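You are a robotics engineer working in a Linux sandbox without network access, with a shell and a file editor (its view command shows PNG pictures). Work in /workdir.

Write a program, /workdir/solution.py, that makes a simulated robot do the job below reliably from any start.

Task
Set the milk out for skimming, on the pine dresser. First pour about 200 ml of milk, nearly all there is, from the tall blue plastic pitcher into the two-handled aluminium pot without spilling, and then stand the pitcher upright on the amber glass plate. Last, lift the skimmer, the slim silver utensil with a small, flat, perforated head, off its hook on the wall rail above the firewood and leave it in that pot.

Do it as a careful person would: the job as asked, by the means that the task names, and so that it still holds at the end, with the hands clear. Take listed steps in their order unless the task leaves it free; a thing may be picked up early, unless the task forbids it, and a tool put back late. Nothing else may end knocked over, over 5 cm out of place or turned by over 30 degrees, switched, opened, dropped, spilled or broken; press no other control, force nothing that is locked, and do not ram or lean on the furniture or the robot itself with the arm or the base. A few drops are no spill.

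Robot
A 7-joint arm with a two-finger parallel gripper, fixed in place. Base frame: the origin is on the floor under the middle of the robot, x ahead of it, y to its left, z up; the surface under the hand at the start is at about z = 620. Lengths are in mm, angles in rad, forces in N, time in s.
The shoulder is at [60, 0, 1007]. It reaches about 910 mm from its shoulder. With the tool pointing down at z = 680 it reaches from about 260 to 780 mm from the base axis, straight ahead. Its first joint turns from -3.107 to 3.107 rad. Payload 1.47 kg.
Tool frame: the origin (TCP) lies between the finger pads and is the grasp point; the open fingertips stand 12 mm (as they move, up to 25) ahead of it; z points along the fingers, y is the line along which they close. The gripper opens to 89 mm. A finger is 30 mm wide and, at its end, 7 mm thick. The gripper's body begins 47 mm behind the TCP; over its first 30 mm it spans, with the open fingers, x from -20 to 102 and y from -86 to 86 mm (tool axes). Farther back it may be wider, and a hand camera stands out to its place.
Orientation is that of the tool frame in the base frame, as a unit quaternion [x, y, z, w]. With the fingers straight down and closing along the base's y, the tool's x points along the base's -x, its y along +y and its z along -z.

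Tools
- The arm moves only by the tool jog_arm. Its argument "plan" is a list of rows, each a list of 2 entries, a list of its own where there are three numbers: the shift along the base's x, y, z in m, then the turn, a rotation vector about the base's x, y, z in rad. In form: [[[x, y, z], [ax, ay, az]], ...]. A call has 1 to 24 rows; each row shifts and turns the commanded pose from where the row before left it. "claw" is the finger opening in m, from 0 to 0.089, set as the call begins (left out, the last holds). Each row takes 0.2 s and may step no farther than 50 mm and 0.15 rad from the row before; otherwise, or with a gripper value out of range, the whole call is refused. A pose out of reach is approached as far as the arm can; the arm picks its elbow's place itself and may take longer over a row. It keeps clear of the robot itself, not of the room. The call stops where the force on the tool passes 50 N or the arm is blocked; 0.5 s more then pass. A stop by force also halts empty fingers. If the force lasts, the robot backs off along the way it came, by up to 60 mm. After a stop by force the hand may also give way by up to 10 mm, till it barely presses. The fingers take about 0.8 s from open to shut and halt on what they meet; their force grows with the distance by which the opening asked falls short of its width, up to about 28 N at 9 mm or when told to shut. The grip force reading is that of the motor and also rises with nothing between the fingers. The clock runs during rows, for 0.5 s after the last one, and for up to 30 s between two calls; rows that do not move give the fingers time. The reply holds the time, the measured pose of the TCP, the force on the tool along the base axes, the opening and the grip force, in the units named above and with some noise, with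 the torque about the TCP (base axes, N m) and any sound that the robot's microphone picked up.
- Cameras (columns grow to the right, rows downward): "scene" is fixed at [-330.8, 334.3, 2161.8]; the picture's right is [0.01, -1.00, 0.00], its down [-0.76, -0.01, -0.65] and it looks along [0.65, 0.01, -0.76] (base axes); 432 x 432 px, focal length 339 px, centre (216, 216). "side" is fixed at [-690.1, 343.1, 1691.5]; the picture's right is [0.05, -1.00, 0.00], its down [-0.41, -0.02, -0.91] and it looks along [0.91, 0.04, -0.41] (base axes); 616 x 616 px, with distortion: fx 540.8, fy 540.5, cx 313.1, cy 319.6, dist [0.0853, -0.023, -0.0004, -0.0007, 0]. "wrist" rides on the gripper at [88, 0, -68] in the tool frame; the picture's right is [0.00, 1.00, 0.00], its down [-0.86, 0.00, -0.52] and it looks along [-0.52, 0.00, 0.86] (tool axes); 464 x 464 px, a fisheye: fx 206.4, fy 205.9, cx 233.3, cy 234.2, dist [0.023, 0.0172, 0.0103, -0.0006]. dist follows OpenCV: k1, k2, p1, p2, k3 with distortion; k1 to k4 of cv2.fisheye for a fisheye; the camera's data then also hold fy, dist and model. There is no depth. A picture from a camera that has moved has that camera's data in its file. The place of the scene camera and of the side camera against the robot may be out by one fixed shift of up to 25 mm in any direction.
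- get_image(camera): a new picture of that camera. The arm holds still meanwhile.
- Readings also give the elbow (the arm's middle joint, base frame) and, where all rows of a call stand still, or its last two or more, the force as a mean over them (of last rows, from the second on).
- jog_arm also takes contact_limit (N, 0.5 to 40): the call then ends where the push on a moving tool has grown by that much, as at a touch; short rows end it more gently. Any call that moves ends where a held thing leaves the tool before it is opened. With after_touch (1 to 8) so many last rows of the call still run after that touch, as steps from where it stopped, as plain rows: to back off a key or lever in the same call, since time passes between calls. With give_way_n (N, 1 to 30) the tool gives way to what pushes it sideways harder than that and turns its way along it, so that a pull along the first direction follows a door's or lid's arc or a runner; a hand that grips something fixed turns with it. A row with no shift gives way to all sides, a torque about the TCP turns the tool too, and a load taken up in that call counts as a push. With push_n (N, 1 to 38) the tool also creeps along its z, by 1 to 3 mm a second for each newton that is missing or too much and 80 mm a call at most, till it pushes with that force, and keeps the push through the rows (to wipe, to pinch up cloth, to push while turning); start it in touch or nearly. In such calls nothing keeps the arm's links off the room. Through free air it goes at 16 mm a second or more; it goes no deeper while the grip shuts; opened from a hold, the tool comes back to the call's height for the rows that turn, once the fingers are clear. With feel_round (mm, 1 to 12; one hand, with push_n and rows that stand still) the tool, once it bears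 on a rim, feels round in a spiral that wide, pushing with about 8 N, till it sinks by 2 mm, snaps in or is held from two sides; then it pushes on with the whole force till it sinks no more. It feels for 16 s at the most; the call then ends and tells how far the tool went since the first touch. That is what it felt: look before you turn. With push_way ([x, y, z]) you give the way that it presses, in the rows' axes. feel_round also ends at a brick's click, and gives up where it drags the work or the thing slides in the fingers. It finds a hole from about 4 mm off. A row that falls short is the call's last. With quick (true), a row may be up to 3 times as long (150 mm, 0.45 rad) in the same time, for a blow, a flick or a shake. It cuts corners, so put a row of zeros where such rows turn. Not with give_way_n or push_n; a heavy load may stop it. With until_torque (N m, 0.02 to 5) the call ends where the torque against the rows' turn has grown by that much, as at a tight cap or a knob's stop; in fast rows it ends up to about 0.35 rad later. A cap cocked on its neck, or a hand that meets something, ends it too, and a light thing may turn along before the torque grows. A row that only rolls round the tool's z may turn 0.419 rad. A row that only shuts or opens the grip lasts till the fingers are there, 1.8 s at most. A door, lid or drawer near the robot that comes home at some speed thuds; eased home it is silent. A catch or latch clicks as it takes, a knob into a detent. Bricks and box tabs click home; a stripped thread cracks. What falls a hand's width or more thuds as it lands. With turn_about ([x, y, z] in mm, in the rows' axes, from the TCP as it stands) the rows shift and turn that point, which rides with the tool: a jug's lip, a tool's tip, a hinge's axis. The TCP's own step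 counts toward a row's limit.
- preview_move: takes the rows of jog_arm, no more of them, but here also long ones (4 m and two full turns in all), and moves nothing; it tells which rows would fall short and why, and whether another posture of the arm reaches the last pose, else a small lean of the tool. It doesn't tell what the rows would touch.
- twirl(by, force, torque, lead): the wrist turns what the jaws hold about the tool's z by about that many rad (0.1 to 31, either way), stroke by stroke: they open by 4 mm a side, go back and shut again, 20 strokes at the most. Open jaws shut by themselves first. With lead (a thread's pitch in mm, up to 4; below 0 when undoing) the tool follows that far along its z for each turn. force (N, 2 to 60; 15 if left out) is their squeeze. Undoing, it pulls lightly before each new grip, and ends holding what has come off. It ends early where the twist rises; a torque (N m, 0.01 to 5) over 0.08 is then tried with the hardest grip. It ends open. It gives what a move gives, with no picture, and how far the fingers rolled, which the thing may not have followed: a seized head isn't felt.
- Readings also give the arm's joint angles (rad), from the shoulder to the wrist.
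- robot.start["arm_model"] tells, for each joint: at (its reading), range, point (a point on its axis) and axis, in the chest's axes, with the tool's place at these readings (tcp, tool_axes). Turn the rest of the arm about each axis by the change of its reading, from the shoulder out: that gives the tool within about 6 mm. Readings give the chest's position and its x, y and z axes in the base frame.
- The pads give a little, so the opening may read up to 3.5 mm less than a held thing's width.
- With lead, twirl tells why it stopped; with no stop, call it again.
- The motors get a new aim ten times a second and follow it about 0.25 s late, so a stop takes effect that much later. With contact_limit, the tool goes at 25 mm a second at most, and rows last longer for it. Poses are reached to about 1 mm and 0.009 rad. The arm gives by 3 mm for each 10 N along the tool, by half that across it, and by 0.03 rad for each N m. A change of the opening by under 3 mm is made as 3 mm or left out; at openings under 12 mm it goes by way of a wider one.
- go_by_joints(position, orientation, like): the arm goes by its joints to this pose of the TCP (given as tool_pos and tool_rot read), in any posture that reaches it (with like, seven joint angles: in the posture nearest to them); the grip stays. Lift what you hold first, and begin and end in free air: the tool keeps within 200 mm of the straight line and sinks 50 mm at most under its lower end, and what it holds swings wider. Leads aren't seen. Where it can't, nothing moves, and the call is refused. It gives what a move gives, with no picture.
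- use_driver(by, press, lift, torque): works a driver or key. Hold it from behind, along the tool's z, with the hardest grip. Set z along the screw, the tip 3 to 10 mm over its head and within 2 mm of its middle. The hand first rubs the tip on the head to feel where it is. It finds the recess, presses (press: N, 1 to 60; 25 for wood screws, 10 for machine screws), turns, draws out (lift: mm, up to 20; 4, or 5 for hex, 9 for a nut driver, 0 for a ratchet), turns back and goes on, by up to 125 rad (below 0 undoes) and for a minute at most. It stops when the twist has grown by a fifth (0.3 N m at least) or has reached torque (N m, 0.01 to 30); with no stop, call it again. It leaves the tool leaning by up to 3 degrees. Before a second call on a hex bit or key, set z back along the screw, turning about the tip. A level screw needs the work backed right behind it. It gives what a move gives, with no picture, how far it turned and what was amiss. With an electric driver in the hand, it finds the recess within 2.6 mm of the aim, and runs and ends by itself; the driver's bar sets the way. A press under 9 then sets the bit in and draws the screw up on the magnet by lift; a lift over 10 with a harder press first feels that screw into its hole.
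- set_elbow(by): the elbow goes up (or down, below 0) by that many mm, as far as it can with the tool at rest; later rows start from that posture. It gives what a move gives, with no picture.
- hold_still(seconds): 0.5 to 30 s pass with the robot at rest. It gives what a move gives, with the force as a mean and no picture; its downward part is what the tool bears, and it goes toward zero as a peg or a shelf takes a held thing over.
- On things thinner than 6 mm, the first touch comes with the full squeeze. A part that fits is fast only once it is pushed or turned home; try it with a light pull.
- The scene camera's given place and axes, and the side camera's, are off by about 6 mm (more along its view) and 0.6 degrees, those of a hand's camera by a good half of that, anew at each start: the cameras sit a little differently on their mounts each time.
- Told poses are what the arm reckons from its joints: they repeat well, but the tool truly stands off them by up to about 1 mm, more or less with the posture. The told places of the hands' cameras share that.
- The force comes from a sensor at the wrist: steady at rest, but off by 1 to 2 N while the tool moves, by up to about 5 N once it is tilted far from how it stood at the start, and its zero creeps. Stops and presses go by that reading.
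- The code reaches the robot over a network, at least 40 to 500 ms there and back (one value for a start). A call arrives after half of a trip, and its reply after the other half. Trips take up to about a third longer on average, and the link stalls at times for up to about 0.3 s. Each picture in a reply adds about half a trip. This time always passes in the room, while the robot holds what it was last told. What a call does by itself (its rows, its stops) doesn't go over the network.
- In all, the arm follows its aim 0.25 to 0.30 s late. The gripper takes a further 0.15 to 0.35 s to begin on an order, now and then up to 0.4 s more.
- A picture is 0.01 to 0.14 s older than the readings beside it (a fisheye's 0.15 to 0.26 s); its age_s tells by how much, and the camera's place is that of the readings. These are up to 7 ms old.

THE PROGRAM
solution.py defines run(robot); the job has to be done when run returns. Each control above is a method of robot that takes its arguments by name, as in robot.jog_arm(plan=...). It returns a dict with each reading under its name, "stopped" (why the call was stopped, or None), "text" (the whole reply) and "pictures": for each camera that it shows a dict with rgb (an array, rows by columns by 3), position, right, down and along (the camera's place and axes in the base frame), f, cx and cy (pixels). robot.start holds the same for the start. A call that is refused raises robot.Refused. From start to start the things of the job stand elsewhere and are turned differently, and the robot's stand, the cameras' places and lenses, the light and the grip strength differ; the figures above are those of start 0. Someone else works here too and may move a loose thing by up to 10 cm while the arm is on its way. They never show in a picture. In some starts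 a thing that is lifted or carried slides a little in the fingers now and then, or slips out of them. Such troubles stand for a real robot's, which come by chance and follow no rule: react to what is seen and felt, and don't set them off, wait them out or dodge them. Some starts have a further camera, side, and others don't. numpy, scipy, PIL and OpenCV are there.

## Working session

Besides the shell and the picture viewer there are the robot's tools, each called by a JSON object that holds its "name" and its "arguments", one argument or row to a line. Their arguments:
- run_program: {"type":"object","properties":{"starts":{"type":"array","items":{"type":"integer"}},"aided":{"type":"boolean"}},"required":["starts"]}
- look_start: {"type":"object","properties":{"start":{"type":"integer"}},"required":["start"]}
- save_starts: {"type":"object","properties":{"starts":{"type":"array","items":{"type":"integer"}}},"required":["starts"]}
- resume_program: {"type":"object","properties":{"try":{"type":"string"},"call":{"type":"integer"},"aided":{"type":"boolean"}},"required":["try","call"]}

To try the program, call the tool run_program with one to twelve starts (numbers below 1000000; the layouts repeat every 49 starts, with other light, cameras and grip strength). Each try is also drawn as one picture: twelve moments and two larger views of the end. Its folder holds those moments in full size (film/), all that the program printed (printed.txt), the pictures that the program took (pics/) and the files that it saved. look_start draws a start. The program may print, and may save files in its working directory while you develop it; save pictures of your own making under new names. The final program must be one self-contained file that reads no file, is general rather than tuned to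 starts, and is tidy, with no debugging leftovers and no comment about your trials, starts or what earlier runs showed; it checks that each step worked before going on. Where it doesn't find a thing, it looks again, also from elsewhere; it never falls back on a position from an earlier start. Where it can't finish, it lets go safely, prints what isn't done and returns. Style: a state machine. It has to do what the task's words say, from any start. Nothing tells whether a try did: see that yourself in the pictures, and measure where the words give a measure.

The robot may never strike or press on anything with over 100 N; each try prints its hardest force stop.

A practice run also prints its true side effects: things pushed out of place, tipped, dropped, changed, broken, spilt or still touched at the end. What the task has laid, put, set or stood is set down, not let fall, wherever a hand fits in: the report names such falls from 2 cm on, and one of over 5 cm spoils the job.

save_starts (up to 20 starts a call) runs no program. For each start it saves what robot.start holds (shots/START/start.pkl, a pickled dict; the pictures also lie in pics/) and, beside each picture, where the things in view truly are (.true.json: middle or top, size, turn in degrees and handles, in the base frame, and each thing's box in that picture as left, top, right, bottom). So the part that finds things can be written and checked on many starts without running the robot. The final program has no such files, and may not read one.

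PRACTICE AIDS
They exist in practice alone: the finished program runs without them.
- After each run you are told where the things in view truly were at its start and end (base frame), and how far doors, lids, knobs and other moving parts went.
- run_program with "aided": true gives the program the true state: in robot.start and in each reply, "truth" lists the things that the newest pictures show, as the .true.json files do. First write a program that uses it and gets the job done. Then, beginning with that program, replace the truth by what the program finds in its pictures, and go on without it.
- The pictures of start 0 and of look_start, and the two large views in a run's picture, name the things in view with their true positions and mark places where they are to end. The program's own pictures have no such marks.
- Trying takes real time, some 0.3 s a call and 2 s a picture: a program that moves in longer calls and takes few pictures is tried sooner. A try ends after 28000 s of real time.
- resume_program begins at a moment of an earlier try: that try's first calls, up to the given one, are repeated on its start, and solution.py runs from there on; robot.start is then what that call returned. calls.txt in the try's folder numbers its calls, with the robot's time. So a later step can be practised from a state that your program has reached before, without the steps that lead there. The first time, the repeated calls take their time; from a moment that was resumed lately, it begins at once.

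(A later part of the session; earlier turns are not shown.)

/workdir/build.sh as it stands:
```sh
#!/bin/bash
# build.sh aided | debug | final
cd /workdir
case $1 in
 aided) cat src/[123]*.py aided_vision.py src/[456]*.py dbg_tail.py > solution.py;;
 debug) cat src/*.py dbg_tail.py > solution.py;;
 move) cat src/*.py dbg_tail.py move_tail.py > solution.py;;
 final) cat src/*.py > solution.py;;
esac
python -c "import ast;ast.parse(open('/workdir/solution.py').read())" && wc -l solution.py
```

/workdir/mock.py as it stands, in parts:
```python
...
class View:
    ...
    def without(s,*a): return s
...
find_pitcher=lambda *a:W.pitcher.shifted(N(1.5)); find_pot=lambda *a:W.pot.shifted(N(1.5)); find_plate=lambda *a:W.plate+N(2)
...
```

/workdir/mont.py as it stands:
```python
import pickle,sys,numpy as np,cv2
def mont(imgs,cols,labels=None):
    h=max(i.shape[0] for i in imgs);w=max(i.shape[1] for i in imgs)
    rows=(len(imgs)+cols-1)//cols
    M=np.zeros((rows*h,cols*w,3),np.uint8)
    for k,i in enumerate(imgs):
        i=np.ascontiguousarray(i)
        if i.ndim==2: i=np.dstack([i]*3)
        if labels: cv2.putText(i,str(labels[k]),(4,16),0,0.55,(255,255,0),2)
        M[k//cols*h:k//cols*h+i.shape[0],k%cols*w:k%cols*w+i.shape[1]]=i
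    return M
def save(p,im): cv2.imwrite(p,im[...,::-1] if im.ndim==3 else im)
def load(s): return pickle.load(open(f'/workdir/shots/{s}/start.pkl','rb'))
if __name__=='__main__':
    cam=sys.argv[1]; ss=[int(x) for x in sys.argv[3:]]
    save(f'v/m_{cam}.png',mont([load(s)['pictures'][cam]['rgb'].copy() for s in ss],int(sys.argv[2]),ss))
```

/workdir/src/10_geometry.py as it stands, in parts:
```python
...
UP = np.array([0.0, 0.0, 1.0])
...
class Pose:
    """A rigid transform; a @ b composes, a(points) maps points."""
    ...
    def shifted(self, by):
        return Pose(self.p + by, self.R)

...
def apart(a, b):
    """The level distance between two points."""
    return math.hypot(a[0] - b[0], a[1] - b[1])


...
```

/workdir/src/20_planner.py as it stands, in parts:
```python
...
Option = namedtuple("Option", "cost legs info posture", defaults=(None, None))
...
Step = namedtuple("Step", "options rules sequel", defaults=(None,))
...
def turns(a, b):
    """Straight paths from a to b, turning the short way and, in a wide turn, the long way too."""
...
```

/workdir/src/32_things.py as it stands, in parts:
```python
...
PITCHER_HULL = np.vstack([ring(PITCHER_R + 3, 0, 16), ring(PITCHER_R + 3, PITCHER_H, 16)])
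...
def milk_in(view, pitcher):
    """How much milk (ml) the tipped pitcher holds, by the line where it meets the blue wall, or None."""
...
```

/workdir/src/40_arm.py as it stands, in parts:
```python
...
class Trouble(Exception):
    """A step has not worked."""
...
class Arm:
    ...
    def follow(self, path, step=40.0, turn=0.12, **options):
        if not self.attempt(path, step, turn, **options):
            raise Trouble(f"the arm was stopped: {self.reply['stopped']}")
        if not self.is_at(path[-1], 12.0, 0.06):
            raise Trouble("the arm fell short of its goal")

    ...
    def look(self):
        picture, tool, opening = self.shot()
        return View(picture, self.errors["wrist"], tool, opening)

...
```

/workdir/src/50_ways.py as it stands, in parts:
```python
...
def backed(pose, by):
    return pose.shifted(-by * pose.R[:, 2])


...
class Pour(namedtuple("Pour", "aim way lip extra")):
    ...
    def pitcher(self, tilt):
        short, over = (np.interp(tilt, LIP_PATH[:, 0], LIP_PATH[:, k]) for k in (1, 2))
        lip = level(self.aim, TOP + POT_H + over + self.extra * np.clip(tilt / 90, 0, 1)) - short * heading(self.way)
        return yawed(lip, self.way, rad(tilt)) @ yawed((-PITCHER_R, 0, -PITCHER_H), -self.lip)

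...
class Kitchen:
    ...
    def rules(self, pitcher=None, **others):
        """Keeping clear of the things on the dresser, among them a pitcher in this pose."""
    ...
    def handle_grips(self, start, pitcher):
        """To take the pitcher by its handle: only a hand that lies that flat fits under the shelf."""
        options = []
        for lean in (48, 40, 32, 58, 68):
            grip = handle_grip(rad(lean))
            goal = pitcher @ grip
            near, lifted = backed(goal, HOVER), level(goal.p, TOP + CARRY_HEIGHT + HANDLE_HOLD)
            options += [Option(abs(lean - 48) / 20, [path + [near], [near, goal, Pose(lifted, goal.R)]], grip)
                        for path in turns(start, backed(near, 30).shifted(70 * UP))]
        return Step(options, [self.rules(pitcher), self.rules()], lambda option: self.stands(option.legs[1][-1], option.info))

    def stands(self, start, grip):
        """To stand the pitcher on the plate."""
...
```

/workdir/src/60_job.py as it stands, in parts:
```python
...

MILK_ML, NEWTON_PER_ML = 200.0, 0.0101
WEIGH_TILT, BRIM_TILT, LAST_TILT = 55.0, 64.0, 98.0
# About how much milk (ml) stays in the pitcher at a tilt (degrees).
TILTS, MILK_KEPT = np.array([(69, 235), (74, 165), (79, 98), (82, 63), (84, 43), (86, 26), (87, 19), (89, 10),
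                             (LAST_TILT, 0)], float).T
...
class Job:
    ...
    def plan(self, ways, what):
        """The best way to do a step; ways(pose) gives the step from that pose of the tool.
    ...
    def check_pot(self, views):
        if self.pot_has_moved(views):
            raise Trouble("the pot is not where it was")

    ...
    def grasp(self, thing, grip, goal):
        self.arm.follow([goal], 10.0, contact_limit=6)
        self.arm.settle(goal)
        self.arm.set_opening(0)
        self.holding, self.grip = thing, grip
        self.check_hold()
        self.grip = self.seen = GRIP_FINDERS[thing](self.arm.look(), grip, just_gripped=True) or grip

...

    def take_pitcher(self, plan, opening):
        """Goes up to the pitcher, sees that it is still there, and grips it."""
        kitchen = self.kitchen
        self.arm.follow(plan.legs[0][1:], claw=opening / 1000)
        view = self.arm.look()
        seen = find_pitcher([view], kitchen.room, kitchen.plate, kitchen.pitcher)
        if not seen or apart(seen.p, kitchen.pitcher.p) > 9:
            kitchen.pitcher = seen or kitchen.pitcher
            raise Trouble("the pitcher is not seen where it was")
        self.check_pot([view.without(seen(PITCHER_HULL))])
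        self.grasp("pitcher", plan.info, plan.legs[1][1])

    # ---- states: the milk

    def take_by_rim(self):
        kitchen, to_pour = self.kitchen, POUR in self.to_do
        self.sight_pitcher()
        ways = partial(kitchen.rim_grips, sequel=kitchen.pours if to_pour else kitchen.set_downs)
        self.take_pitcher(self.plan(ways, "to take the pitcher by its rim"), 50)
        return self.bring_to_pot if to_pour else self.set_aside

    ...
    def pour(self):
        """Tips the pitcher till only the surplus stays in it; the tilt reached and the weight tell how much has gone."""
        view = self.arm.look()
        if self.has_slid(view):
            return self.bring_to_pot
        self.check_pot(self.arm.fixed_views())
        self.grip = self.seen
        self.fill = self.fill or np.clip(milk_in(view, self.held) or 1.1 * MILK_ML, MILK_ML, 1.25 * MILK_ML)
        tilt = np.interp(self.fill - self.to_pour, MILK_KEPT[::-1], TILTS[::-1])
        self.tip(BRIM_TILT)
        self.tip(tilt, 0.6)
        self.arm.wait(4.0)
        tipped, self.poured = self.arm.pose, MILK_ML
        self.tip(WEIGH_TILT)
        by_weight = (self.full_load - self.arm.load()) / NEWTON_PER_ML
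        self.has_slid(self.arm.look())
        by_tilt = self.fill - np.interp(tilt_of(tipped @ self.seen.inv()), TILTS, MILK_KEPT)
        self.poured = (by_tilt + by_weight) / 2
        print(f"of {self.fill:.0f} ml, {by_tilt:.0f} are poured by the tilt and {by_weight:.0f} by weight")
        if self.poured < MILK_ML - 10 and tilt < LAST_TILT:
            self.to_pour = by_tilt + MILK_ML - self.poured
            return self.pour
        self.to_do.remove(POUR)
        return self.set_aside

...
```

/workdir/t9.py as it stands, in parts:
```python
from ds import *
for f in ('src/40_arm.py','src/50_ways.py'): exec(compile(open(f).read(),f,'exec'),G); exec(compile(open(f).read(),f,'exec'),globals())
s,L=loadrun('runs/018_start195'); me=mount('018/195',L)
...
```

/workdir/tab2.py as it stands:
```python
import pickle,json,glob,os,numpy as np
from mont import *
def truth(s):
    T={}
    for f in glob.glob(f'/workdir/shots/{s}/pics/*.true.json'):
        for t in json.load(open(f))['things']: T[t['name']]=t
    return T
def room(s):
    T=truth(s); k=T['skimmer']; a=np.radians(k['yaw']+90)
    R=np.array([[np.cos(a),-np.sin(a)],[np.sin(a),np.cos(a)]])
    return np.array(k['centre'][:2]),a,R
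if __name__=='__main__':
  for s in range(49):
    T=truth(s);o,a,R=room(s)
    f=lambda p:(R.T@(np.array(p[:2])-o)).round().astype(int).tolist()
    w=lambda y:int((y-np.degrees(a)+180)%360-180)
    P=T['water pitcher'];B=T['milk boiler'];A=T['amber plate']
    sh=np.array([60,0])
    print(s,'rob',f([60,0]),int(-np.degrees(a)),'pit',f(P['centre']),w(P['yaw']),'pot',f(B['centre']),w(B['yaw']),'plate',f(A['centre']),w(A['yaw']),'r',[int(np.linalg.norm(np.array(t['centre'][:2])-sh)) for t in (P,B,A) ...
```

```bash
cd /workdir && cat src/30_camera.py src/31_room.py src/32_things.py
```

```text
# ---------------------------------------------------------------- pictures

CAMERA_AT, CAMERA_ALONG = np.array([88.0, 0.0, -68.0]), np.array([-0.52, 0.0, 0.86])


def corners(xs, ys, zs):
    return np.array(list(itertools.product(xs, ys, zs)), float)


def hand_parts(opening):
    """Convex bodies in the tool's frame that cover what the wrist camera sees of the hand."""
    half, tips = opening / 2, 14 + 12 * math.sqrt(max(0.0, 1 - (opening / 89) ** 2))
    finger = corners((-18, 18), (half - 3, half + 14), (tips - 45, tips))
    link = np.vstack([corners((-18, 17), (half + 1, half + 23), (tips - 44,)), corners((-18, 15), (8, half + 48), (-58,))])
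    return [finger, link, finger * (1, -1, 1), link * (1, -1, 1)]


class View:
    """A picture with its camera's lens and place, less a known error; for the wrist camera also the tool's pose."""

    def __init__(self, picture, error=(0, 0, 0), tool=None, opening=None):
        self.logs, self.tool = np.log(cv2.GaussianBlur(np.float32(picture["rgb"]), (0, 0), 0.7) + 12), tool
        self.at = np.array(picture["position"], float) + (tool or Pose()).R @ error
        self.axes = Rotation.from_matrix(np.column_stack([picture[k] for k in ("right", "down", "along")])).as_matrix()
        self.focal = np.float32([picture["f"], picture.get("fy", picture["f"])])
        self.centre = np.float32([picture["cx"], picture["cy"]])
        self.fisheye = picture.get("model") == "fisheye"
        bend = list(picture.get("dist", [0, 0]))
        self.lens = np.float32([*reversed(bend if self.fisheye else bend[:2]), 1.0])
        self.clear = np.ones(self.logs.shape[:2], np.uint8)
        if tool:
            self.hide_hand(opening)

    def hide_hand(self, opening):
        rows, columns = np.indices(self.clear.shape)
        rays = self.rays(np.stack([columns, rows], -1)) @ self.tool.R
        self.clear[np.hypot(columns - self.centre[0], rows - self.centre[1]) > 0.485 * len(self.clear)] = 0
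        self.clear[(rays[..., 2] < -0.5 * rays[..., 0]) & (np.abs(rays[..., 1]) < 0.66)] = 0
        self.clear = self.without(*map(self.tool, hand_parts(opening))).clear

    def without(self, *bodies):
        """This view, less the parts that convex bodies with these corners cover."""
        view = copy.copy(self)
        view.clear = self.clear.copy()
        for points in bodies:
            between = (points[:, None] + points[None]).reshape(-1, 3) / 2
            cv2.fillConvexPoly(view.clear, cv2.convexHull(self.project(between).round().astype(np.int32)), 0)
        return view

    def project(self, points):
        x, y, z = np.moveaxis(np.float32((points - self.at) @ self.axes), -1, 0)
        off = np.maximum(np.hypot(x, y), 1e-6)
        angle = np.arctan2(off, z)
        ideal = np.minimum(angle, 1.7) if self.fisheye else np.tan(np.minimum(angle, 1.0))
        scale = ideal * np.polyval(self.lens, ideal ** 2) / off
        return np.stack([x * scale, y * scale], -1) * self.focal + self.centre

    def rays(self, pixels):
        xy = (pixels - self.centre) / self.focal
        off = np.maximum(np.linalg.norm(xy, axis=-1, keepdims=True), 1e-9)
        ideal = off
        for _ in range(8):
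            ideal = off / np.polyval(self.lens, np.minimum(ideal, 1.2) ** 2)
        angle = ideal if self.fisheye else np.arctan(ideal)
        return np.concatenate([xy / off * np.sin(angle), np.cos(angle)], -1) @ self.axes.T

    def sample(self, image, points):
        """The image's values where these rows of points show, and whether they can be seen there."""
        at = self.project(points)
        return cv2.remap(image, at, None, cv2.INTER_LINEAR), cv2.remap(self.clear, at, None, cv2.INTER_NEAREST) > 0

    def shade(self, weights):
        """A weighted sum of the logarithms of red, green and blue."""
        return self.logs @ np.float32(weights)

    def rise(self, image, points, inward, spread):
        """How much higher the image is inside these edge points than outside, about spread pixels from them."""
        step = inward * np.linalg.norm(points - self.at, axis=-1, keepdims=True) * (spread / self.focal[0])
        (high, seen), (low, seen_too) = self.sample(image, points + step), self.sample(image, points - step)
        high[~(seen & seen_too)] = low[~(seen & seen_too)]
        return high - low


def climb(score, middle, reach, spreads, count=600):
    """The parameters within reach of middle for which score(candidates, spread) is highest, and that score.

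    The best candidates of each round breed those of the next, in which the edges are taken more narrowly.
    """
    random = np.random.default_rng(0)
    candidates = np.vstack([middle, middle + reach * random.uniform(-1, 1, (6 * count, len(middle)))])
    for spread in spreads:
        scores = np.concatenate([score(some, spread) for some in np.array_split(candidates, 1 + len(candidates) // 700)])
        best = candidates[np.argsort(-scores)[:count // 15]]
        a, b, c = best[random.integers(len(best), size=(3, count))]
        bred = a + (b - c) * random.uniform(0, 1, (count, 1)) + random.normal(size=a.shape) * (best.std(0) / 4)
        candidates = np.vstack([best, np.clip(bred, middle - reach, middle + reach)])
    return best[0], scores.max()


def edge(a, b, inward, count):
    """Points along a thing's edge, each with the way into the thing."""
    return np.hstack([np.linspace(a, b, count), np.tile(inward, (count, 1))])


# The outline of a wide open finger as the wrist camera sees it; y is counted from the pad.
FINGER_EDGES = np.vstack([edge((-14, 0.2, -23), (-14, 0.2, 7), (0, 1, 0), 10),
                          edge((-10, -0.2, 10.3), (12, -0.2, 10.3), (0, 1, 0), 8),
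                          edge((16, 1.5, 10.1), (16, 5.5, 10.1), (0, 0, -1), 6),
                          edge((16, 6.9, 7), (16, 6.9, -4), (0, -1, 0), 4),
                          edge((16, 8, -10), (16, 8, -24), (0, -1, 0), 5)])


def find_mount_error(shots):
    """How far the wrist camera sits off its told place, from (picture, tool, opening) with open fingers."""
    views = [(View(picture), tool, opening) for picture, tool, opening in shots]

    def score(errors, spread):
        rises = [view.rise(view.shade((-1, 0, 0)), tool((FINGER_EDGES[:, :3] + (0, opening / 2, 0)) * side - errors[:, None]),
                           FINGER_EDGES[:, 3:] * side @ tool.R.T, spread)
                 for (view, tool, opening), side in itertools.product(views, ((1, 1, 1), (1, -1, 1)))]
        return np.tanh(rises).mean((0, 2))

    return climb(score, np.zeros(3), np.full(3, 18.0), (4, 3, 2, 1.5, 1.2, 1.2, 1.2))[0]


# ---------------------------------------------------------------- finding the room

WOOD = (0.8, -0.4, -0.6)
# Where the wood ends: round the dresser's top, along the rail and the shelves, and at their ends, against the wall.
DRESSER_EDGES = np.vstack([edge((463, 10, TOP), (463, 700, TOP), (-1, 0, 0), 24),
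                           edge((-4, 10, TOP), (-4, 700, TOP), (1, 0, 0), 18),
                           edge((150, -4, TOP), (455, -4, TOP), (0, 1, 0), 18),
                           edge((458, 5, 740), (458, 5, TOP - 35), (-0.7, 0.7, 0), 6)])
ROOM_EDGES = np.vstack([DRESSER_EDGES]
                       + [edge((457, -250, z), (457, -1100, z), (0, 0, way), 8) for z, way in ((1629, 1), (1688, -1))]
                       + [edge((274, 40, z), (274, 600, z), (0, 0, 1), 6) for z in (1476, 1776)]
                       + [edge((300, 12, z), (450, 12, z), (0, 1, 0), 6) for z in (1200, 1500, 1800)])
WALL_EDGES = np.vstack([edge((458, -246, 1636), (458, -246, 1680), (0, -1, 0), 10),
                        edge((457, -255, 1688), (457, -400, 1688), (0, 0, -1), 5),
                        edge((463, -255, 1629), (463, -400, 1629), (0, 0, 1), 5),
                        edge((400, 17, 1501), (458, 17, 1501), (0, 0, -1), 5),
                        edge((290, 17, 1476), (458, 17, 1476), (0, 0, 1), 6),
                        edge((290, 15, 1178), (458, 15, 1178), (0, 0.7, 0.7), 10),
                        edge((462, 20, 1201), (462, 70, 1201), (-0.7, 0, -0.7), 5),
                        edge((463, 10, TOP), (463, 120, TOP), (-0.7, 0, -0.7), 5), DRESSER_EDGES[-6:]]
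                       + [edge((462, 14, z + 3), (462, 14, z + 22), (-0.7, 0.7, 0), 4) for z in (1175, 1475)])


def on_dresser(room):
    """The middle and the reach of the part of the dresser where the things can stand."""
    return room @ Pose((220, 320, TOP)), (210, 300)


def fit_room(sights, room, reach, spreads, count=600):
    """The room's pose within reach (x, y, degrees) of this one that fits (view, edges) best, and how well in each."""
    def fits(places, spread):
        turns_back = Rotation.from_rotvec(rad(places[:, 2:]) * UP).as_matrix()
        return np.array([np.tanh(view.rise(view.shade(WOOD), (edges[:, :3] - places[:, None] * (1, 1, 0)) @ turns_back,
                                           edges[:, 3:] @ turns_back, spread) / 0.3).mean(1) for view, edges in sights])

    robot = room.inv()
    place, _ = climb(lambda places, spread: fits(places, spread).mean(0),
                     np.array([*robot.p[:2], math.degrees(azimuth(robot.R[:, 0]))]), np.array(reach, float), spreads, count)
    return yawed(level(place, 0), rad(place[2])).inv(), fits(place[None], spreads[-1])[:, 0]


def guess_room(views):
    """The room's rough pose, for a robot that stands within reach of the dresser and the rail."""
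    return fit_room([(view, ROOM_EDGES) for view in views], Pose((300, 190, 0)), (170, 320, 100), (22, 18, 14, 10, 8, 6), 3000)[0]


def find_room(wall_view, down_view, guess):
    """The room's pose, or None; only the wall's view tells well how far along the dresser the robot stands."""
    room, fits = fit_room([(wall_view, WALL_EDGES), (down_view, DRESSER_EDGES)], guess, (70, 330, 8), (14, 10, 6, 4, 3, 2, 2), 2000)
    return room if fits[0] > 0.44 else None


def refine_room(views, room):
    """The room's pose near this one that fits the dresser in these views best."""
    return fit_room([(view, DRESSER_EDGES) for view in views], room, (20, 15, 2), (6, 4, 3, 2, 2, 2))[0]


# ---------------------------------------------------------------- finding the things

BLUE, BRIGHT, DARK = (-1.0, 0.0, 1.0), (0.2, 0.5, 0.3), (-0.5, -0.5, 0.0)
TINTS = np.column_stack([BRIGHT, (1.0, -1.0, 0.0), (0.0, 0.7, -0.7)])
WIDE, NARROW = (9, 6, 4, 3, 2, 1.5, 1.5, 1.5), (2.3, 1.8, 1.4, 1.4, 1.4)
AROUND = ring(1.0, 0, 48)
PITCHER_HULL = np.vstack([ring(PITCHER_R + 3, 0, 16), ring(PITCHER_R + 3, PITCHER_H, 16)])
POT_MOUTH = ring(POT_R + 3, POT_H, 16)
POT_HULL = np.vstack([ring(POT_R + 3, 0, 16), POT_MOUTH])
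POT_HANDLE = np.array([(r, -26, 112) for r in range(80, 108, 6)] + [(110, y, 112) for y in range(-21, 22, 6)]
                      + [(r, 26, 112) for r in range(104, 76, -6)], float)
POT_HANDLES = np.vstack([POT_HANDLE, POT_HANDLE * (-1, -1, 1)])

# The skimmer's face as it hangs, and the edges of its ring, its bar's end and its bar's sides as it is held.
HEAD_MIDDLE, HEAD_ROUND = np.array([-6.0, 0.0, 54.0]), ring(1.0, 0, 16)[:, [2, 0, 1]]
SKIMMER_EDGES = np.vstack([edge((-6, y, 110), (-6, y, BAR_TOP - 3), (0, 1, 0), 24) for y in (-9, 9)]
                          + [edge((-6, -7, BAR_TOP), (-6, 7, BAR_TOP), (0, 0, 1), 10),
                             np.hstack([HEAD_MIDDLE + 49 * HEAD_ROUND, HEAD_ROUND])])
RING_EDGES = np.vstack([edge((0, side * (2.2 + 1.15 * face), SKIMMER_RING - SKIMMER_TIP + half * (12.8 + 0.8 * face)),
                             (0, side * (9.9 + 1.15 * face), SKIMMER_RING - SKIMMER_TIP + half * (1.6 + 0.8 * face)),
                             (0, 0.82 * side, 0.57 * half), 4) for side, half, face in itertools.product((1, -1), repeat=3)])
BAR_END = edge((-6, -6, BAR_TOP + 1.7), (-6, 6, BAR_TOP + 1.7), (0, 0, 1), 8)
BAR_SIDES = np.vstack([edge((-6, y, 230), (-6, y, BAR_TOP - 2), (0, 1, 0), 16) for y in (-8.6, -7.2, 7.2, 8.6)])


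def pitcher_fit(view, feet, spread, axes=np.eye(3)[None], toll=0.0):
    """How well the blue outline and the dark mouth of a pitcher show in each of these poses, less a toll on what is in view."""
    eye = ((view.at - feet)[:, None] @ axes)[:, 0]
    facing = eye @ AROUND.T > PITCHER_R
    graze = np.arccos(np.minimum(1, PITCHER_R / np.hypot(eye[:, :1], eye[:, 1:2])))
    sides = heading(np.arctan2(eye[:, 1:2], eye[:, :1]) + graze * np.repeat([1, -1], 10))
    outward = np.concatenate([AROUND + 0 * feet[:, None], sides], 1) @ axes.transpose(0, 2, 1)
    heights = np.hstack([~facing, np.tile(np.linspace(0.1, 0.9, 10), (len(feet), 2))])[..., None]
    foot, up, mouth = feet[:, None], PITCHER_H * axes[:, None, :, 2], outward[:, :len(AROUND)]
    points = foot + PITCHER_R * outward + heights * up
    outline = view.rise(np.clip(view.shade(BLUE), -0.45, 0.35), points, -outward, spread)
    near_rim = view.rise(view.shade(BRIGHT), foot + (PITCHER_R - 4.5) * mouth + up, mouth, spread) * facing
    in_view = toll and view.sample(view.clear, points)[1].sum(1) + np.count_nonzero(near_rim, 1)
    return (np.tanh(outline / 0.45).sum(1) + np.tanh(near_rim / 0.35).sum(1) - toll * in_view) / outline.shape[1]


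def pot_fit(view, feet, spread):
    """How well the pot's rim shows, brighter than its inside and greyer than the wood, at each of these places."""
    rim = feet[:, None] + POT_H * UP
    inner = view.rise(view.shade(BRIGHT), rim + (POT_R - 4) * AROUND, AROUND, spread)
    outer = view.rise(view.shade(BLUE), rim + (POT_R + 2) * AROUND, -AROUND, spread)
    return (np.tanh(inner / 0.4) + 0.5 * np.tanh(outer / 0.25)).mean(1) / 1.5


def plate_fit(view, feet, spread):
    """How much more the colour changes across the plate's rim than along it and inside it, at each of these places."""
    colours, out = view.shade(TINTS), ring(1.0, 0, 96)

    def change(radius, way):
        rise = view.rise(colours, feet[:, None] + (PLATE_H - 1) * UP + radius * out, way, spread)
        return np.linalg.norm(rise + np.roll(rise, 1, 1) + np.roll(rise, -1, 1), axis=-1) / 3

    across, along, inside = change(PLATE_R, out), change(PLATE_R, np.cross(UP, out)), change(PLATE_R - 11, out)
    seen = across * along * inside > 0
    lead = (2 * across - along - inside) / (2 * across + along + inside + 0.04)
    return (lead * seen).sum(1) / np.maximum(seen.sum(1), 0.7 * len(out))


def edges_fit(view, points, across, spread):
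    """How much of each row of points lies on an edge of any colour, as far as it can be seen."""
    change = np.linalg.norm(view.rise(view.shade(TINTS), points, across, spread), axis=-1)
    return np.tanh(change / 0.45).sum(1) / np.maximum((change > 0).sum(1), change.shape[1] / 2)


def locate(fit, views, middle, reach, spreads, grain):
    """Where a thing shows best within reach (along x and y) of the pose middle, by its two best views, and how well."""
    def score(shifts, spread):
        return np.sort([fit(view, middle(shifts @ np.eye(2, 3)), spread) for view in views], 0)[-2:].mean(0)

    shift, best = climb(score, np.zeros(2), np.array(reach, float), spreads, max(300, int(np.prod(reach) / grain)))
    return middle([*shift, 0]), best


def clearest_turn(views, foot, line, weights):
    """The yaw at which this line of points on a thing shows most clearly as a ridge."""
    yaws = rad(np.arange(360.0))
    points = foot + np.array([yawed((0, 0, 0), yaw)(line) for yaw in yaws])
    total, count = 0, 8
    for view in views:
        across = 9 * unit(np.cross(points - view.at, np.gradient(points, axis=1)))
        (on, seen), (left, _), (right, _) = (view.sample(view.shade(weights), points + k * across) for k in (0, 1, -1))
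        total, count = total + (np.clip(on - np.maximum(left, right), 0, 0.8) * seen).sum(1), count + seen.sum(1)
    return yaws[ndimage.gaussian_filter1d(total / count, 1.5, mode="wrap").argmax()]


def find_pitcher(views, room, plate, last):
    """The pose of the pitcher, upright on the dresser or on the plate, or None; its last place is searched most closely."""
    areas = [on_dresser(room)] + ([(Pose(level(last.p, TOP)), (25, 25))] if last else [])
    foot, fit = max((locate(pitcher_fit, views, *area, WIDE, 150) for area in areas), key=lambda found: found[1])
    if plate is not None and apart(foot, plate) < PLATE_R:
        foot, fit = locate(pitcher_fit, views, Pose(foot + PLATE_FLOOR * UP), (12, 12), NARROW, 150)
    if fit > 0.33:
        return yawed(foot, clearest_turn([view.without(foot + PITCHER_HULL) for view in views], foot, HANDLE_LINE, BLUE))
    return None


def find_pot(views, middle, reach, least=0.32):
    """The pose of the pot, with its handles along x, or None."""
    foot, fit = locate(pot_fit, views, middle, reach, NARROW, 30)
    if fit > least:
        return yawed(foot, clearest_turn([view.without(foot + POT_MOUTH) for view in views], foot, POT_HANDLES, DARK))
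    return None


def find_plate(views, middle, reach):
    foot, fit = locate(plate_fit, views, middle, reach, NARROW, 40)
    return foot if fit > 0.33 else None


def find_skimmer(view, middle, reach, by_head):
    """The pose of the hanging skimmer, or None; by_head tells it from its neighbours by its small head full of holes."""
    grain = cv2.blur(np.abs(cv2.Laplacian(view.shade(BRIGHT), -1, ksize=3)), (3, 3)) * view.clear

    def grain_at(tips, radii, percentile):
        around_head = HEAD_MIDDLE + np.vstack([r * HEAD_ROUND for r in radii])
        return np.percentile(view.sample(grain, tips[:, None] + around_head @ middle.R.T)[0], percentile, axis=1)

    def fit(view, tips, spread):
        inside, outside = grain_at(tips, (18, 28, 38), 25), grain_at(tips, (66,), 50)
        points, across = tips[:, None] + SKIMMER_EDGES[:, :3] @ middle.R.T, SKIMMER_EDGES[:, 3:] @ middle.R.T
        return edges_fit(view, points, across, spread) + 2 * by_head * (inside - outside) / (inside + outside + 0.1)

    tip, best = locate(fit, [view], middle, reach, WIDE[2:], 10)
    return Pose(tip, middle.R) if best > (1.0 if by_head else 0.4) else None


def skimmer_in_pot(view, pot):
    """Whether the skimmer's bar, greyer than what lies beside it, is seen to lean out over the pot's rim."""
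    def score(guesses, spread):
        out, lean, aside = heading(guesses[:, :1]), guesses[:, 1:2, None], guesses[:, 2:, None]
        along = np.sin(lean) * out + np.cos(lean) * UP
        line = pot.p + 62 * out + aside * np.cross(UP, out) + POT_H * UP + np.linspace(-50, 135, 24)[:, None] * along
        across = unit(np.cross(line - view.at, along))
        rises = [view.rise(view.shade(BLUE), line - 8.5 * inward, inward, spread) for inward in (across, -across)]
        return np.tanh(np.minimum(*rises) / 0.25).mean(1)

    return climb(score, np.array([0, rad(44), 0]), np.array([np.pi, rad(8), 20]), NARROW)[1] > 0.33


def held_pitcher(view, grip, just_gripped=False):
    """The tool's pose in the pitcher's frame: just where it has gripped, or later after any slide or turn; or None."""
    held, floor_shows = grip.inv(), math.hypot(*grip.p[:2]) > PITCHER_R + 12

    def score(slides, spread):
        back = Rotation.from_rotvec(-rad(slides[:, 3:]) * (0, 1, 0)).as_matrix()
        feet, axes = view.tool((back @ (held.p - slides[:, :3])[..., None])[..., 0]), view.tool.R @ back @ held.R
        fit, out = pitcher_fit(view, feet, spread, axes, toll=0.25), AROUND[::2] @ axes.transpose(0, 2, 1)
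        if floor_shows:
            fit += 0.2 * edges_fit(view, feet[:, None] + BORE_R * out + (BORE_FLOOR + 2) * axes[:, None, :, 2], out, spread)
        return fit - 0.1 * (not just_gripped) * np.tanh(np.linalg.norm(slides * (1, 1, 1, 2), axis=1) / 25)

    slide, reach = (0.0, (7, 4, 7, 0.1)) if just_gripped else (-12.0, (40, 0.5, 32, 32))
    best, fit = climb(score, np.array([0, 0, slide, 0]), np.array(reach), WIDE)
    return grip @ yawed(best[:3], 0, rad(best[3])) if fit > 0 else None


def held_skimmer(view, grip, just_gripped=False):
    """The tool's pose in the skimmer's frame: how deep the bar has been gripped, or later how it has slid and turned."""
    pads, skimmer = grip((0, 0, BAR_DEPTH)), view.tool @ grip.inv()

    def turned(guesses):
        return Rotation.from_rotvec(rad(guesses[..., 3:]) @ np.eye(3)[[1, 0]]).as_matrix()

    def score(guesses, spread):
        turn = turned(guesses)
        fit = sum(weight * edges_fit(view, skimmer((edges[:, :3] - pads - guesses[:, None, :3]) @ turn + pads),
                                     edges[:, 3:] @ turn @ skimmer.R.T, spread)
                  for edges, weight in ((RING_EDGES, 1.5), (BAR_END, 0.7), (BAR_SIDES, 1.0)))
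        return fit - 0.3 * np.tanh(np.hypot(guesses[:, 2], 1.5 * guesses[:, 3]) / 20)

    slide, reach = (0.0, (9, 2, 3, 1, 1.5)) if just_gripped else (17.0, (1, 1, 19, 25, 0.5))
    best, _ = climb(score, np.array([0, 0, slide, 0, 0]), np.array(reach), (6, 4, 3, 2, 1.5, 1.2, 1.2, 1.2), 900)
    return Pose(pads + best[:3], turned(best)) @ Pose(-pads) @ grip


def milk_in(view, pitcher):
    """How much milk (ml) the tipped pitcher holds, by the line where it meets the blue wall, or None."""
    foot, _ = climb(lambda feet, spread: pitcher_fit(view, feet, spread, pitcher.R[None]), pitcher.p, np.full(3, 8.0), WIDE[2:])
    up = pitcher.R[2]
    wall = BORE_R * heading(azimuth(-up) + rad(np.linspace(-50, 50, 30)))
    levels = np.arange(8.0, 35.0, 0.2)
    lines = Pose(foot, pitcher.R)(wall + ((levels[:, None] - wall @ up) / up[2])[..., None] * UP)
    fits = np.tanh(view.rise(view.shade(BLUE), lines, pitcher.R[:, 2], 2) / 0.3).mean(1)
    floor = np.vstack([ring(BORE_R * math.sqrt(share), BORE_FLOOR, 36) for share in np.arange(0.025, 1, 0.05)])
    depths = np.maximum(0, levels[fits.argmax()] - floor @ up) / up[2]
    return np.pi * BORE_R ** 2 * depths.mean() / 1000 if fits.max() > 0.2 else None


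def find_camera_error(views, room, pitcher, pot):
    """How far a fixed camera stands off its told place, from the things that its views show."""
    points, inward = room(DRESSER_EDGES[:, :3]), DRESSER_EDGES[:, 3:] @ room.R.T

    def score(errors, spread):
        return sum(np.tanh(view.rise(view.shade(WOOD), points - errors[:, None], inward, spread) / 0.3).mean(1)
                   + pitcher_fit(view, pitcher.p - errors, spread) / 2 + pot_fit(view, pot.p - errors, spread)
                   for view in views)

    return climb(score, np.zeros(3), np.full(3, 50.0), (3, 2, 1.5, 1, 1))[0]
```

```bash
cd /workdir && rm -rf src_old4 && cp -r src src_old4 && python - <<'EOF'
import re
p='src/50_ways.py'; s=open(p).read()
s=s.replace('''            options += [Option(abs(lean - 48) / 20, [path + [near], [near, goal, Pose(lifted, goal.R)]], grip)
                        for path in turns(start, backed(near, 30).shifted(70 * UP))]
        return Step(options, [self.rules(pitcher), self.rules()], lambda option: self.stands(option.legs[1][-1], option.info))
''','''            options += [Option(abs(lean - 48) / 20, [path, [path[-1], near], [near, goal, Pose(lifted, goal.R)]], grip)
                        for path in turns(start, backed(near, 30).shifted(70 * UP))]
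        return Step(options, [self.rules(pitcher)] * 2 + [self.rules()],
                    lambda option: self.stands(option.legs[2][-1], option.info))
''')
open(p,'w').write(s)
p='src/60_job.py'; s=open(p).read()
old=s[s.index('    def take_pitcher(self, plan, opening):'):s.index('    # ---- states: the milk')]
new='''    def take_pitcher(self, plan, opening):
        """Goes up to the pitcher, sees after each leg of the way that it is still there, and grips it."""
        kitchen = self.kitchen
        *ways_in, (_, goal, _) = plan.legs
        for way in ways_in:
            self.arm.follow(way[1:], claw=opening / 1000)
            view = self.arm.look()
            seen = find_pitcher([view], kitchen.room, kitchen.plate, kitchen.pitcher)
            if not seen or apart(seen.p, kitchen.pitcher.p) > 9:
                kitchen.pitcher = seen or kitchen.pitcher
                raise Trouble("the pitcher is not seen where it was")
            self.check_pot([view.without(seen(PITCHER_HULL))])
        self.grasp("pitcher", plan.info, goal)

'''
s=s.replace(old,new)
s=s.replace('''        self.fill = self.fill or np.clip(milk_in(view, self.held) or 1.1 * MILK_ML, MILK_ML, 1.25 * MILK_ML)
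''','''        self.fill = self.fill or (LIKELY_FILL + np.clip(milk_in(view, self.held) or LIKELY_FILL, MILK_ML, 1.3 * MILK_ML)) / 2
''')
s=s.replace('''MILK_ML, NEWTON_PER_ML = 200.0, 0.0101
''','''MILK_ML, NEWTON_PER_ML = 200.0, 0.0101
# What is to be poured is nearly all there is; this guess is weighed against the level that is seen.
LIKELY_FILL = 1.1 * MILK_ML
''')
open(p,'w').write(s)
EOF
cat mock.py | head -120
```

```text
"""Kinematic stand-in for the robot with a tiny world: mock.py [mode] layouts...  modes: plain, move (things shifted), events"""
import sys,time,io,contextlib,glob,os
os.environ['OMP_NUM_THREADS']='1'
G=globals()
for f in sorted(glob.glob('src/*.py')): exec(compile(open(f).read(),f,'exec'),G)
import tab2
from mont import load
np.set_printoptions(precision=2,suppress=True,linewidth=170)
class View:
    def __init__(s,pic,err=None,tool=None,w=None): s.tool=tool; s.at=tool and tool(CAMERA_AT)
    def without(s,*a): return s
W=None
N=lambda mm:np.r_[W.rng.normal(size=2)*mm,0]
find_mount_error=lambda s:np.zeros(3); find_camera_error=lambda *a:np.zeros(3)
guess_room=lambda a:W.room@yawed(N(20),W.rng.normal()*.03); find_room=lambda a,b,c:W.room@yawed(N(6),W.rng.normal()*.01); refine_room=lambda *a:W.room@yawed(N(2),0)
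find_pitcher=lambda *a:W.pitcher.shifted(N(1.5)); find_pot=lambda *a:W.pot.shifted(N(1.5)); find_plate=lambda *a:W.plate+N(2)
find_skimmer=lambda *a,**k:W.skimmer; skimmer_in_pot=lambda v,p:apart(W.skimmer((0,0,45)),W.pot.p)<60
held_pitcher=lambda v,g,just_gripped=False:W.grip if W.slid else g
held_skimmer=held_pitcher; GRIP_FINDERS=dict(pitcher=held_pitcher,skimmer=held_pitcher); milk_in=lambda v,p:W.milk+W.rng.normal()*6
class Mock:
    class Refused(Exception): pass
    def __init__(s,n,mode):
        s.rng=np.random.default_rng(n); T=tab2.truth(n%49); s.mode=mode
        s.start=load(n%49); s.m=ArmModel(s.start); s.q=np.array(s.m.at)[None]; s.w=89; s.calls=0; s.pics=0; s.out=[]
        k=T['skimmer']; s.room=yawed((*k['centre'][:2],0),rad(k['yaw']+90))@Pose((-402,520,0)); s.skimmer=s.room@Pose((402,-520,SKIMMER_TIP))
        t=T['water pitcher']; h=rad(t['yaw']); s.pitcher=yawed(level(t['centre'],TOP)-17*heading(h),h)
        t=T['milk boiler']; s.pot=yawed(level(t['centre'],TOP),rad(t['yaw'])); s.plate=level(T['amber plate']['centre'],TOP)
        s.held=s.grip=None; s.slid=False; s.milk=s.rng.uniform(210,235); s.fill=s.milk; s.when=s.rng.integers(8,220) if mode=='events' else -1
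        if mode=='move': s.move()
    def move(s):
        what=s.rng.choice(['pitcher','pot','plate'] if s.held!='pitcher' else ['pot','plate'])
        for _ in range(200):
            d=s.rng.uniform(50,100)*heading(s.rng.uniform(0,6.28)); P={'pitcher':s.pitcher.p,'pot':s.pot.p,'plate':s.plate}; R={'pitcher':70,'pot':100,'plate':108}
            new=P[what]+d; x,y,_=s.room.inv()(new); r={'pitcher':55,'pot':78,'plate':108}[what]
            if r<x<463-r and y>r and all(apart(new,P[o])>R[o]+R[what] for o in P if o!=what) and apart(s.pitcher.p,s.plate)>60:
                setattr(s,what,new if what=='plate' else getattr(s,what).shifted(d)); s.out.append(f'<{what} to {x:.0f},{y:.0f}>'); return
    @property
    def pose(s): p,R,_,_=s.m.forward(s.q); return Pose(p[0],R[0])
    def rep(s,**k):
        P=s.pose; s.calls+=1
        if s.calls==s.when: s.move()
        return {'tool_pos':P.p,'tool_rot':Rotation.from_matrix(P.R).as_quat(),'joint angles':s.q[0],'gripper_width':s.w,'stopped':None,'wrist_force':[0,0,-s.milk*.0101+s.rng.normal()*.22],**k}
    def jog_arm(s,plan,claw=None,contact_limit=None):
        P=s.pose
        if claw==0:
            s.w=0; s.slid=False
            for what,w in(('pitcher',6),('skimmer',18)):
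                g=getattr(s,what).inv()@P
                if np.linalg.norm(g.p[:2])<(100 if w==6 else 20) and 0<g.p[2]<(140 if w==6 else 330): s.held,s.grip,s.w=what,g,w
        elif claw:
            s.w=claw*1000
            if s.held=='pitcher': s.drop()
            s.held=None
        p,R=P.p[None],P.R[None]
        for d,w in plan:
            assert np.linalg.norm(d)<=.05 and np.linalg.norm(w)<=.15
            for _ in range(3):
                p=p+np.array(d)*1000/3; R=Rotation.from_rotvec(np.array(w)/3).as_matrix()@R
                for _ in range(2): s.q,off=s.m.step_toward(s.q,p,R)
            if s.held:
                setattr(s,s.held,s.pose@s.grip.inv())
                if s.held=='pitcher':
                    tilt=np.degrees(np.arccos(min(1,s.pitcher.R[2,2]))); s.milk=min(s.milk,np.interp(tilt,[60,*TILTS],[400,*MILK_KEPT])); low=s.pitcher(PITCHER_POINTS)[:,2].min()
                else: low=s.skimmer(SKIMMER_POINTS)[:,2].min()
                if contact_limit==2.5 and d[2]<0 and s.held=='skimmer' and 1200<low<SKIMMER_TIP-5: return s.rep(stopped='hook')
                if contact_limit and d[2]<0 and low<TOP+(4 if s.held=='skimmer' or apart(s.pitcher.p,s.plate)<60 else 0): return s.rep(stopped='touch')
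                if s.mode=='events' and np.linalg.norm(d)>.008 and s.rng.random()<.025:
                    s.slid=True; s.out.append('<slide>'); s.grip=s.grip.shifted(s.rng.uniform(4,12)*UP)@yawed((0,0,0),0,rad(s.rng.uniform(-8,3)))
                    if s.held=='pitcher' and s.grip.p[2]>138 and tilt<20: s.drop(); s.held=None; s.w=0; s.out.append('<slip>'); return s.rep(stopped='left')
        return s.rep()
    def drop(s): s.pitcher=yawed(level(s.pitcher.p,TOP+5*(apart(s.pitcher.p,s.plate)<60)),azimuth(s.pitcher.R[:,0]))
    def go_by_joints(s,like,**k): s.out.append(f'[J{np.abs(s.q-like).max():.1f}]'); s.q=np.array([like]); return s.rep()
    def hold_still(s,seconds): return s.rep()
    def get_image(s,camera): s.pics+=1; return {'pictures':{camera:None}}
class J(Job):
    def __init__(s,r): Job.__init__(s,r); s.out=r.out
    def plan(s,ways,what):
        try: c=Job.plan(s,ways,what)
        except Trouble as e: s.out.append('FAIL('+what+')'); raise
        if 'look' not in what or c.cost>3: s.out.append(f'{what.split()[-1][:4]} {c.cost:.0f}'+(f' L{np.degrees(np.arccos(c.info.R[2,2])):.0f} w{np.degrees(wrap(azimuth(c.info.R[:,2])-s.kitchen.toward(0))):.0f} v{len(c.legs[0])} q{s.arm.joints[5]:.1f}' if what=='to the pot' else ''))
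        return c
def one(a):
    global W
    n,mode=a; t0=time.time(); W=Mock(n,mode); j=J(W); o=io.StringIO()
    with contextlib.redirect_stdout(o): j.run()
    tr=[l[:70] for l in o.getvalue().split('\n') if ': ' in l and 'no clear' not in l]
    return f"{n} {' '.join(j.out)} {time.time()-t0:.0f}s p{W.pics} ml{W.fill-W.milk:.0f} {tr or ''}"
if __name__=='__main__':
    import multiprocessing as mp
    with mp.Pool(2) as p:
        for l in p.imap(one,[(int(x),sys.argv[1]) for x in sys.argv[2:] or range(49)]): print(l,flush=True)
```

```bash
cd /workdir && nproc && timeout 560 python mock.py plain 0 1 3 5 12 13 17 20 22 27 35 40 46 47 2>&1 | cut -c1-230
```

```text
2
0 rim 5 pour 1 asid 7 hand 9 plat 4 [J1.9] skim 20 pot 5 L34 w-135 v4 q0.6 40s p53 ml201 
1 rim 6 pour 0 asid 3 [J1.0] hand 3 plat 0 [J2.2] skim 8 pot 0 L34 w90 v3 q0.3 16s p53 ml203 
3 rim 7 pour 2 asid 3 hand 3 plat 0 [J3.2] [J1.7] skim 7 pot 1 L34 w120 v3 q0.7 17s p57 ml200 
5 rim 7 pour 2 asid 4 hand 3 plat 0 [J3.1] skim 10 pot 0 L34 w120 v3 q0.8 10s p61 ml206 
12 look 4 rim 5 pour 1 asid 8 hand 8 plat 4 [J2.2] skim 22 pot 8 L34 w90 v3 q0.9 38s p55 ml197 
13 rim 6 pour 2 asid 5 hand 6 plat 2 [J3.3] skim 11 pot 3 L34 w120 v4 q0.4 11s p54 ml207 
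17 look 4 [J0.4] rim 5 pour 0 asid 7 hand 8 plat 4 [J1.8] skim 17 pot 3 L34 w90 v3 q0.6 43s p50 ml206 
20 rim 5 pour 0 asid 2 hand 5 plat 2 [J2.8] skim 7 pot 0 L34 w90 v3 q0.4 9s p47 ml198 
22 rim 6 pour 0 asid 3 hand 7 plat 1 [J1.5] skim 4 pot 0 L34 w105 v3 q0.7 9s p50 ml197 
27 look 3 rim 5 pour 1 asid 8 look 3 hand 10 plat 5 [J1.8] skim 17 pot 3 L34 w90 v3 q0.6 38s p48 ml205 
35 look 4 rim 5 pour 0 asid 7 [J1.1] hand 6 plat 1 [J2.4] skim 18 pot 3 L34 w90 v3 q0.6 42s p54 ml198 
40 rim 5 pour 0 asid 3 [J1.3] hand 3 plat 0 [J2.6] skim 12 pot 3 L34 w90 v3 q0.4 12s p48 ml209 
46 rim 5 pour 0 asid 3 hand 2 plat 0 [J3.6] skim 9 pot 2 L34 w105 v3 q0.4 10s p50 ml205 
47 rim 5 pour 0 asid 2 hand 8 plat 2 [J3.7] skim 9 pot 0 L34 w90 v3 q0.4 11s p50 ml202 
```

```bash
cd /workdir && python - <<'EOF'
p='src/10_geometry.py'; s=open(p).read()
if not s.startswith('"""'):
    s='''"""Sets the milk out for skimming: pours it into the pot, stands the pitcher on the plate, leaves the skimmer in the pot.

Things are found by fitting their outlines to the pictures, each move is chosen from candidate paths with a model of
the arm, and the state machine Job does the steps one by one and checks them.
"""
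'''+s
open(p,'w').write(s)
EOF
./build.sh final && python -m pyflakes solution.py 2>&1 | head; awk 'length>130' solution.py | wc -l; grep -n "open(\|pickle\|truth\|FIT" solution.py; cp solution.py final_v1.py
```

```text
1547 solution.py
python3.13: No module named pyflakes
1
```

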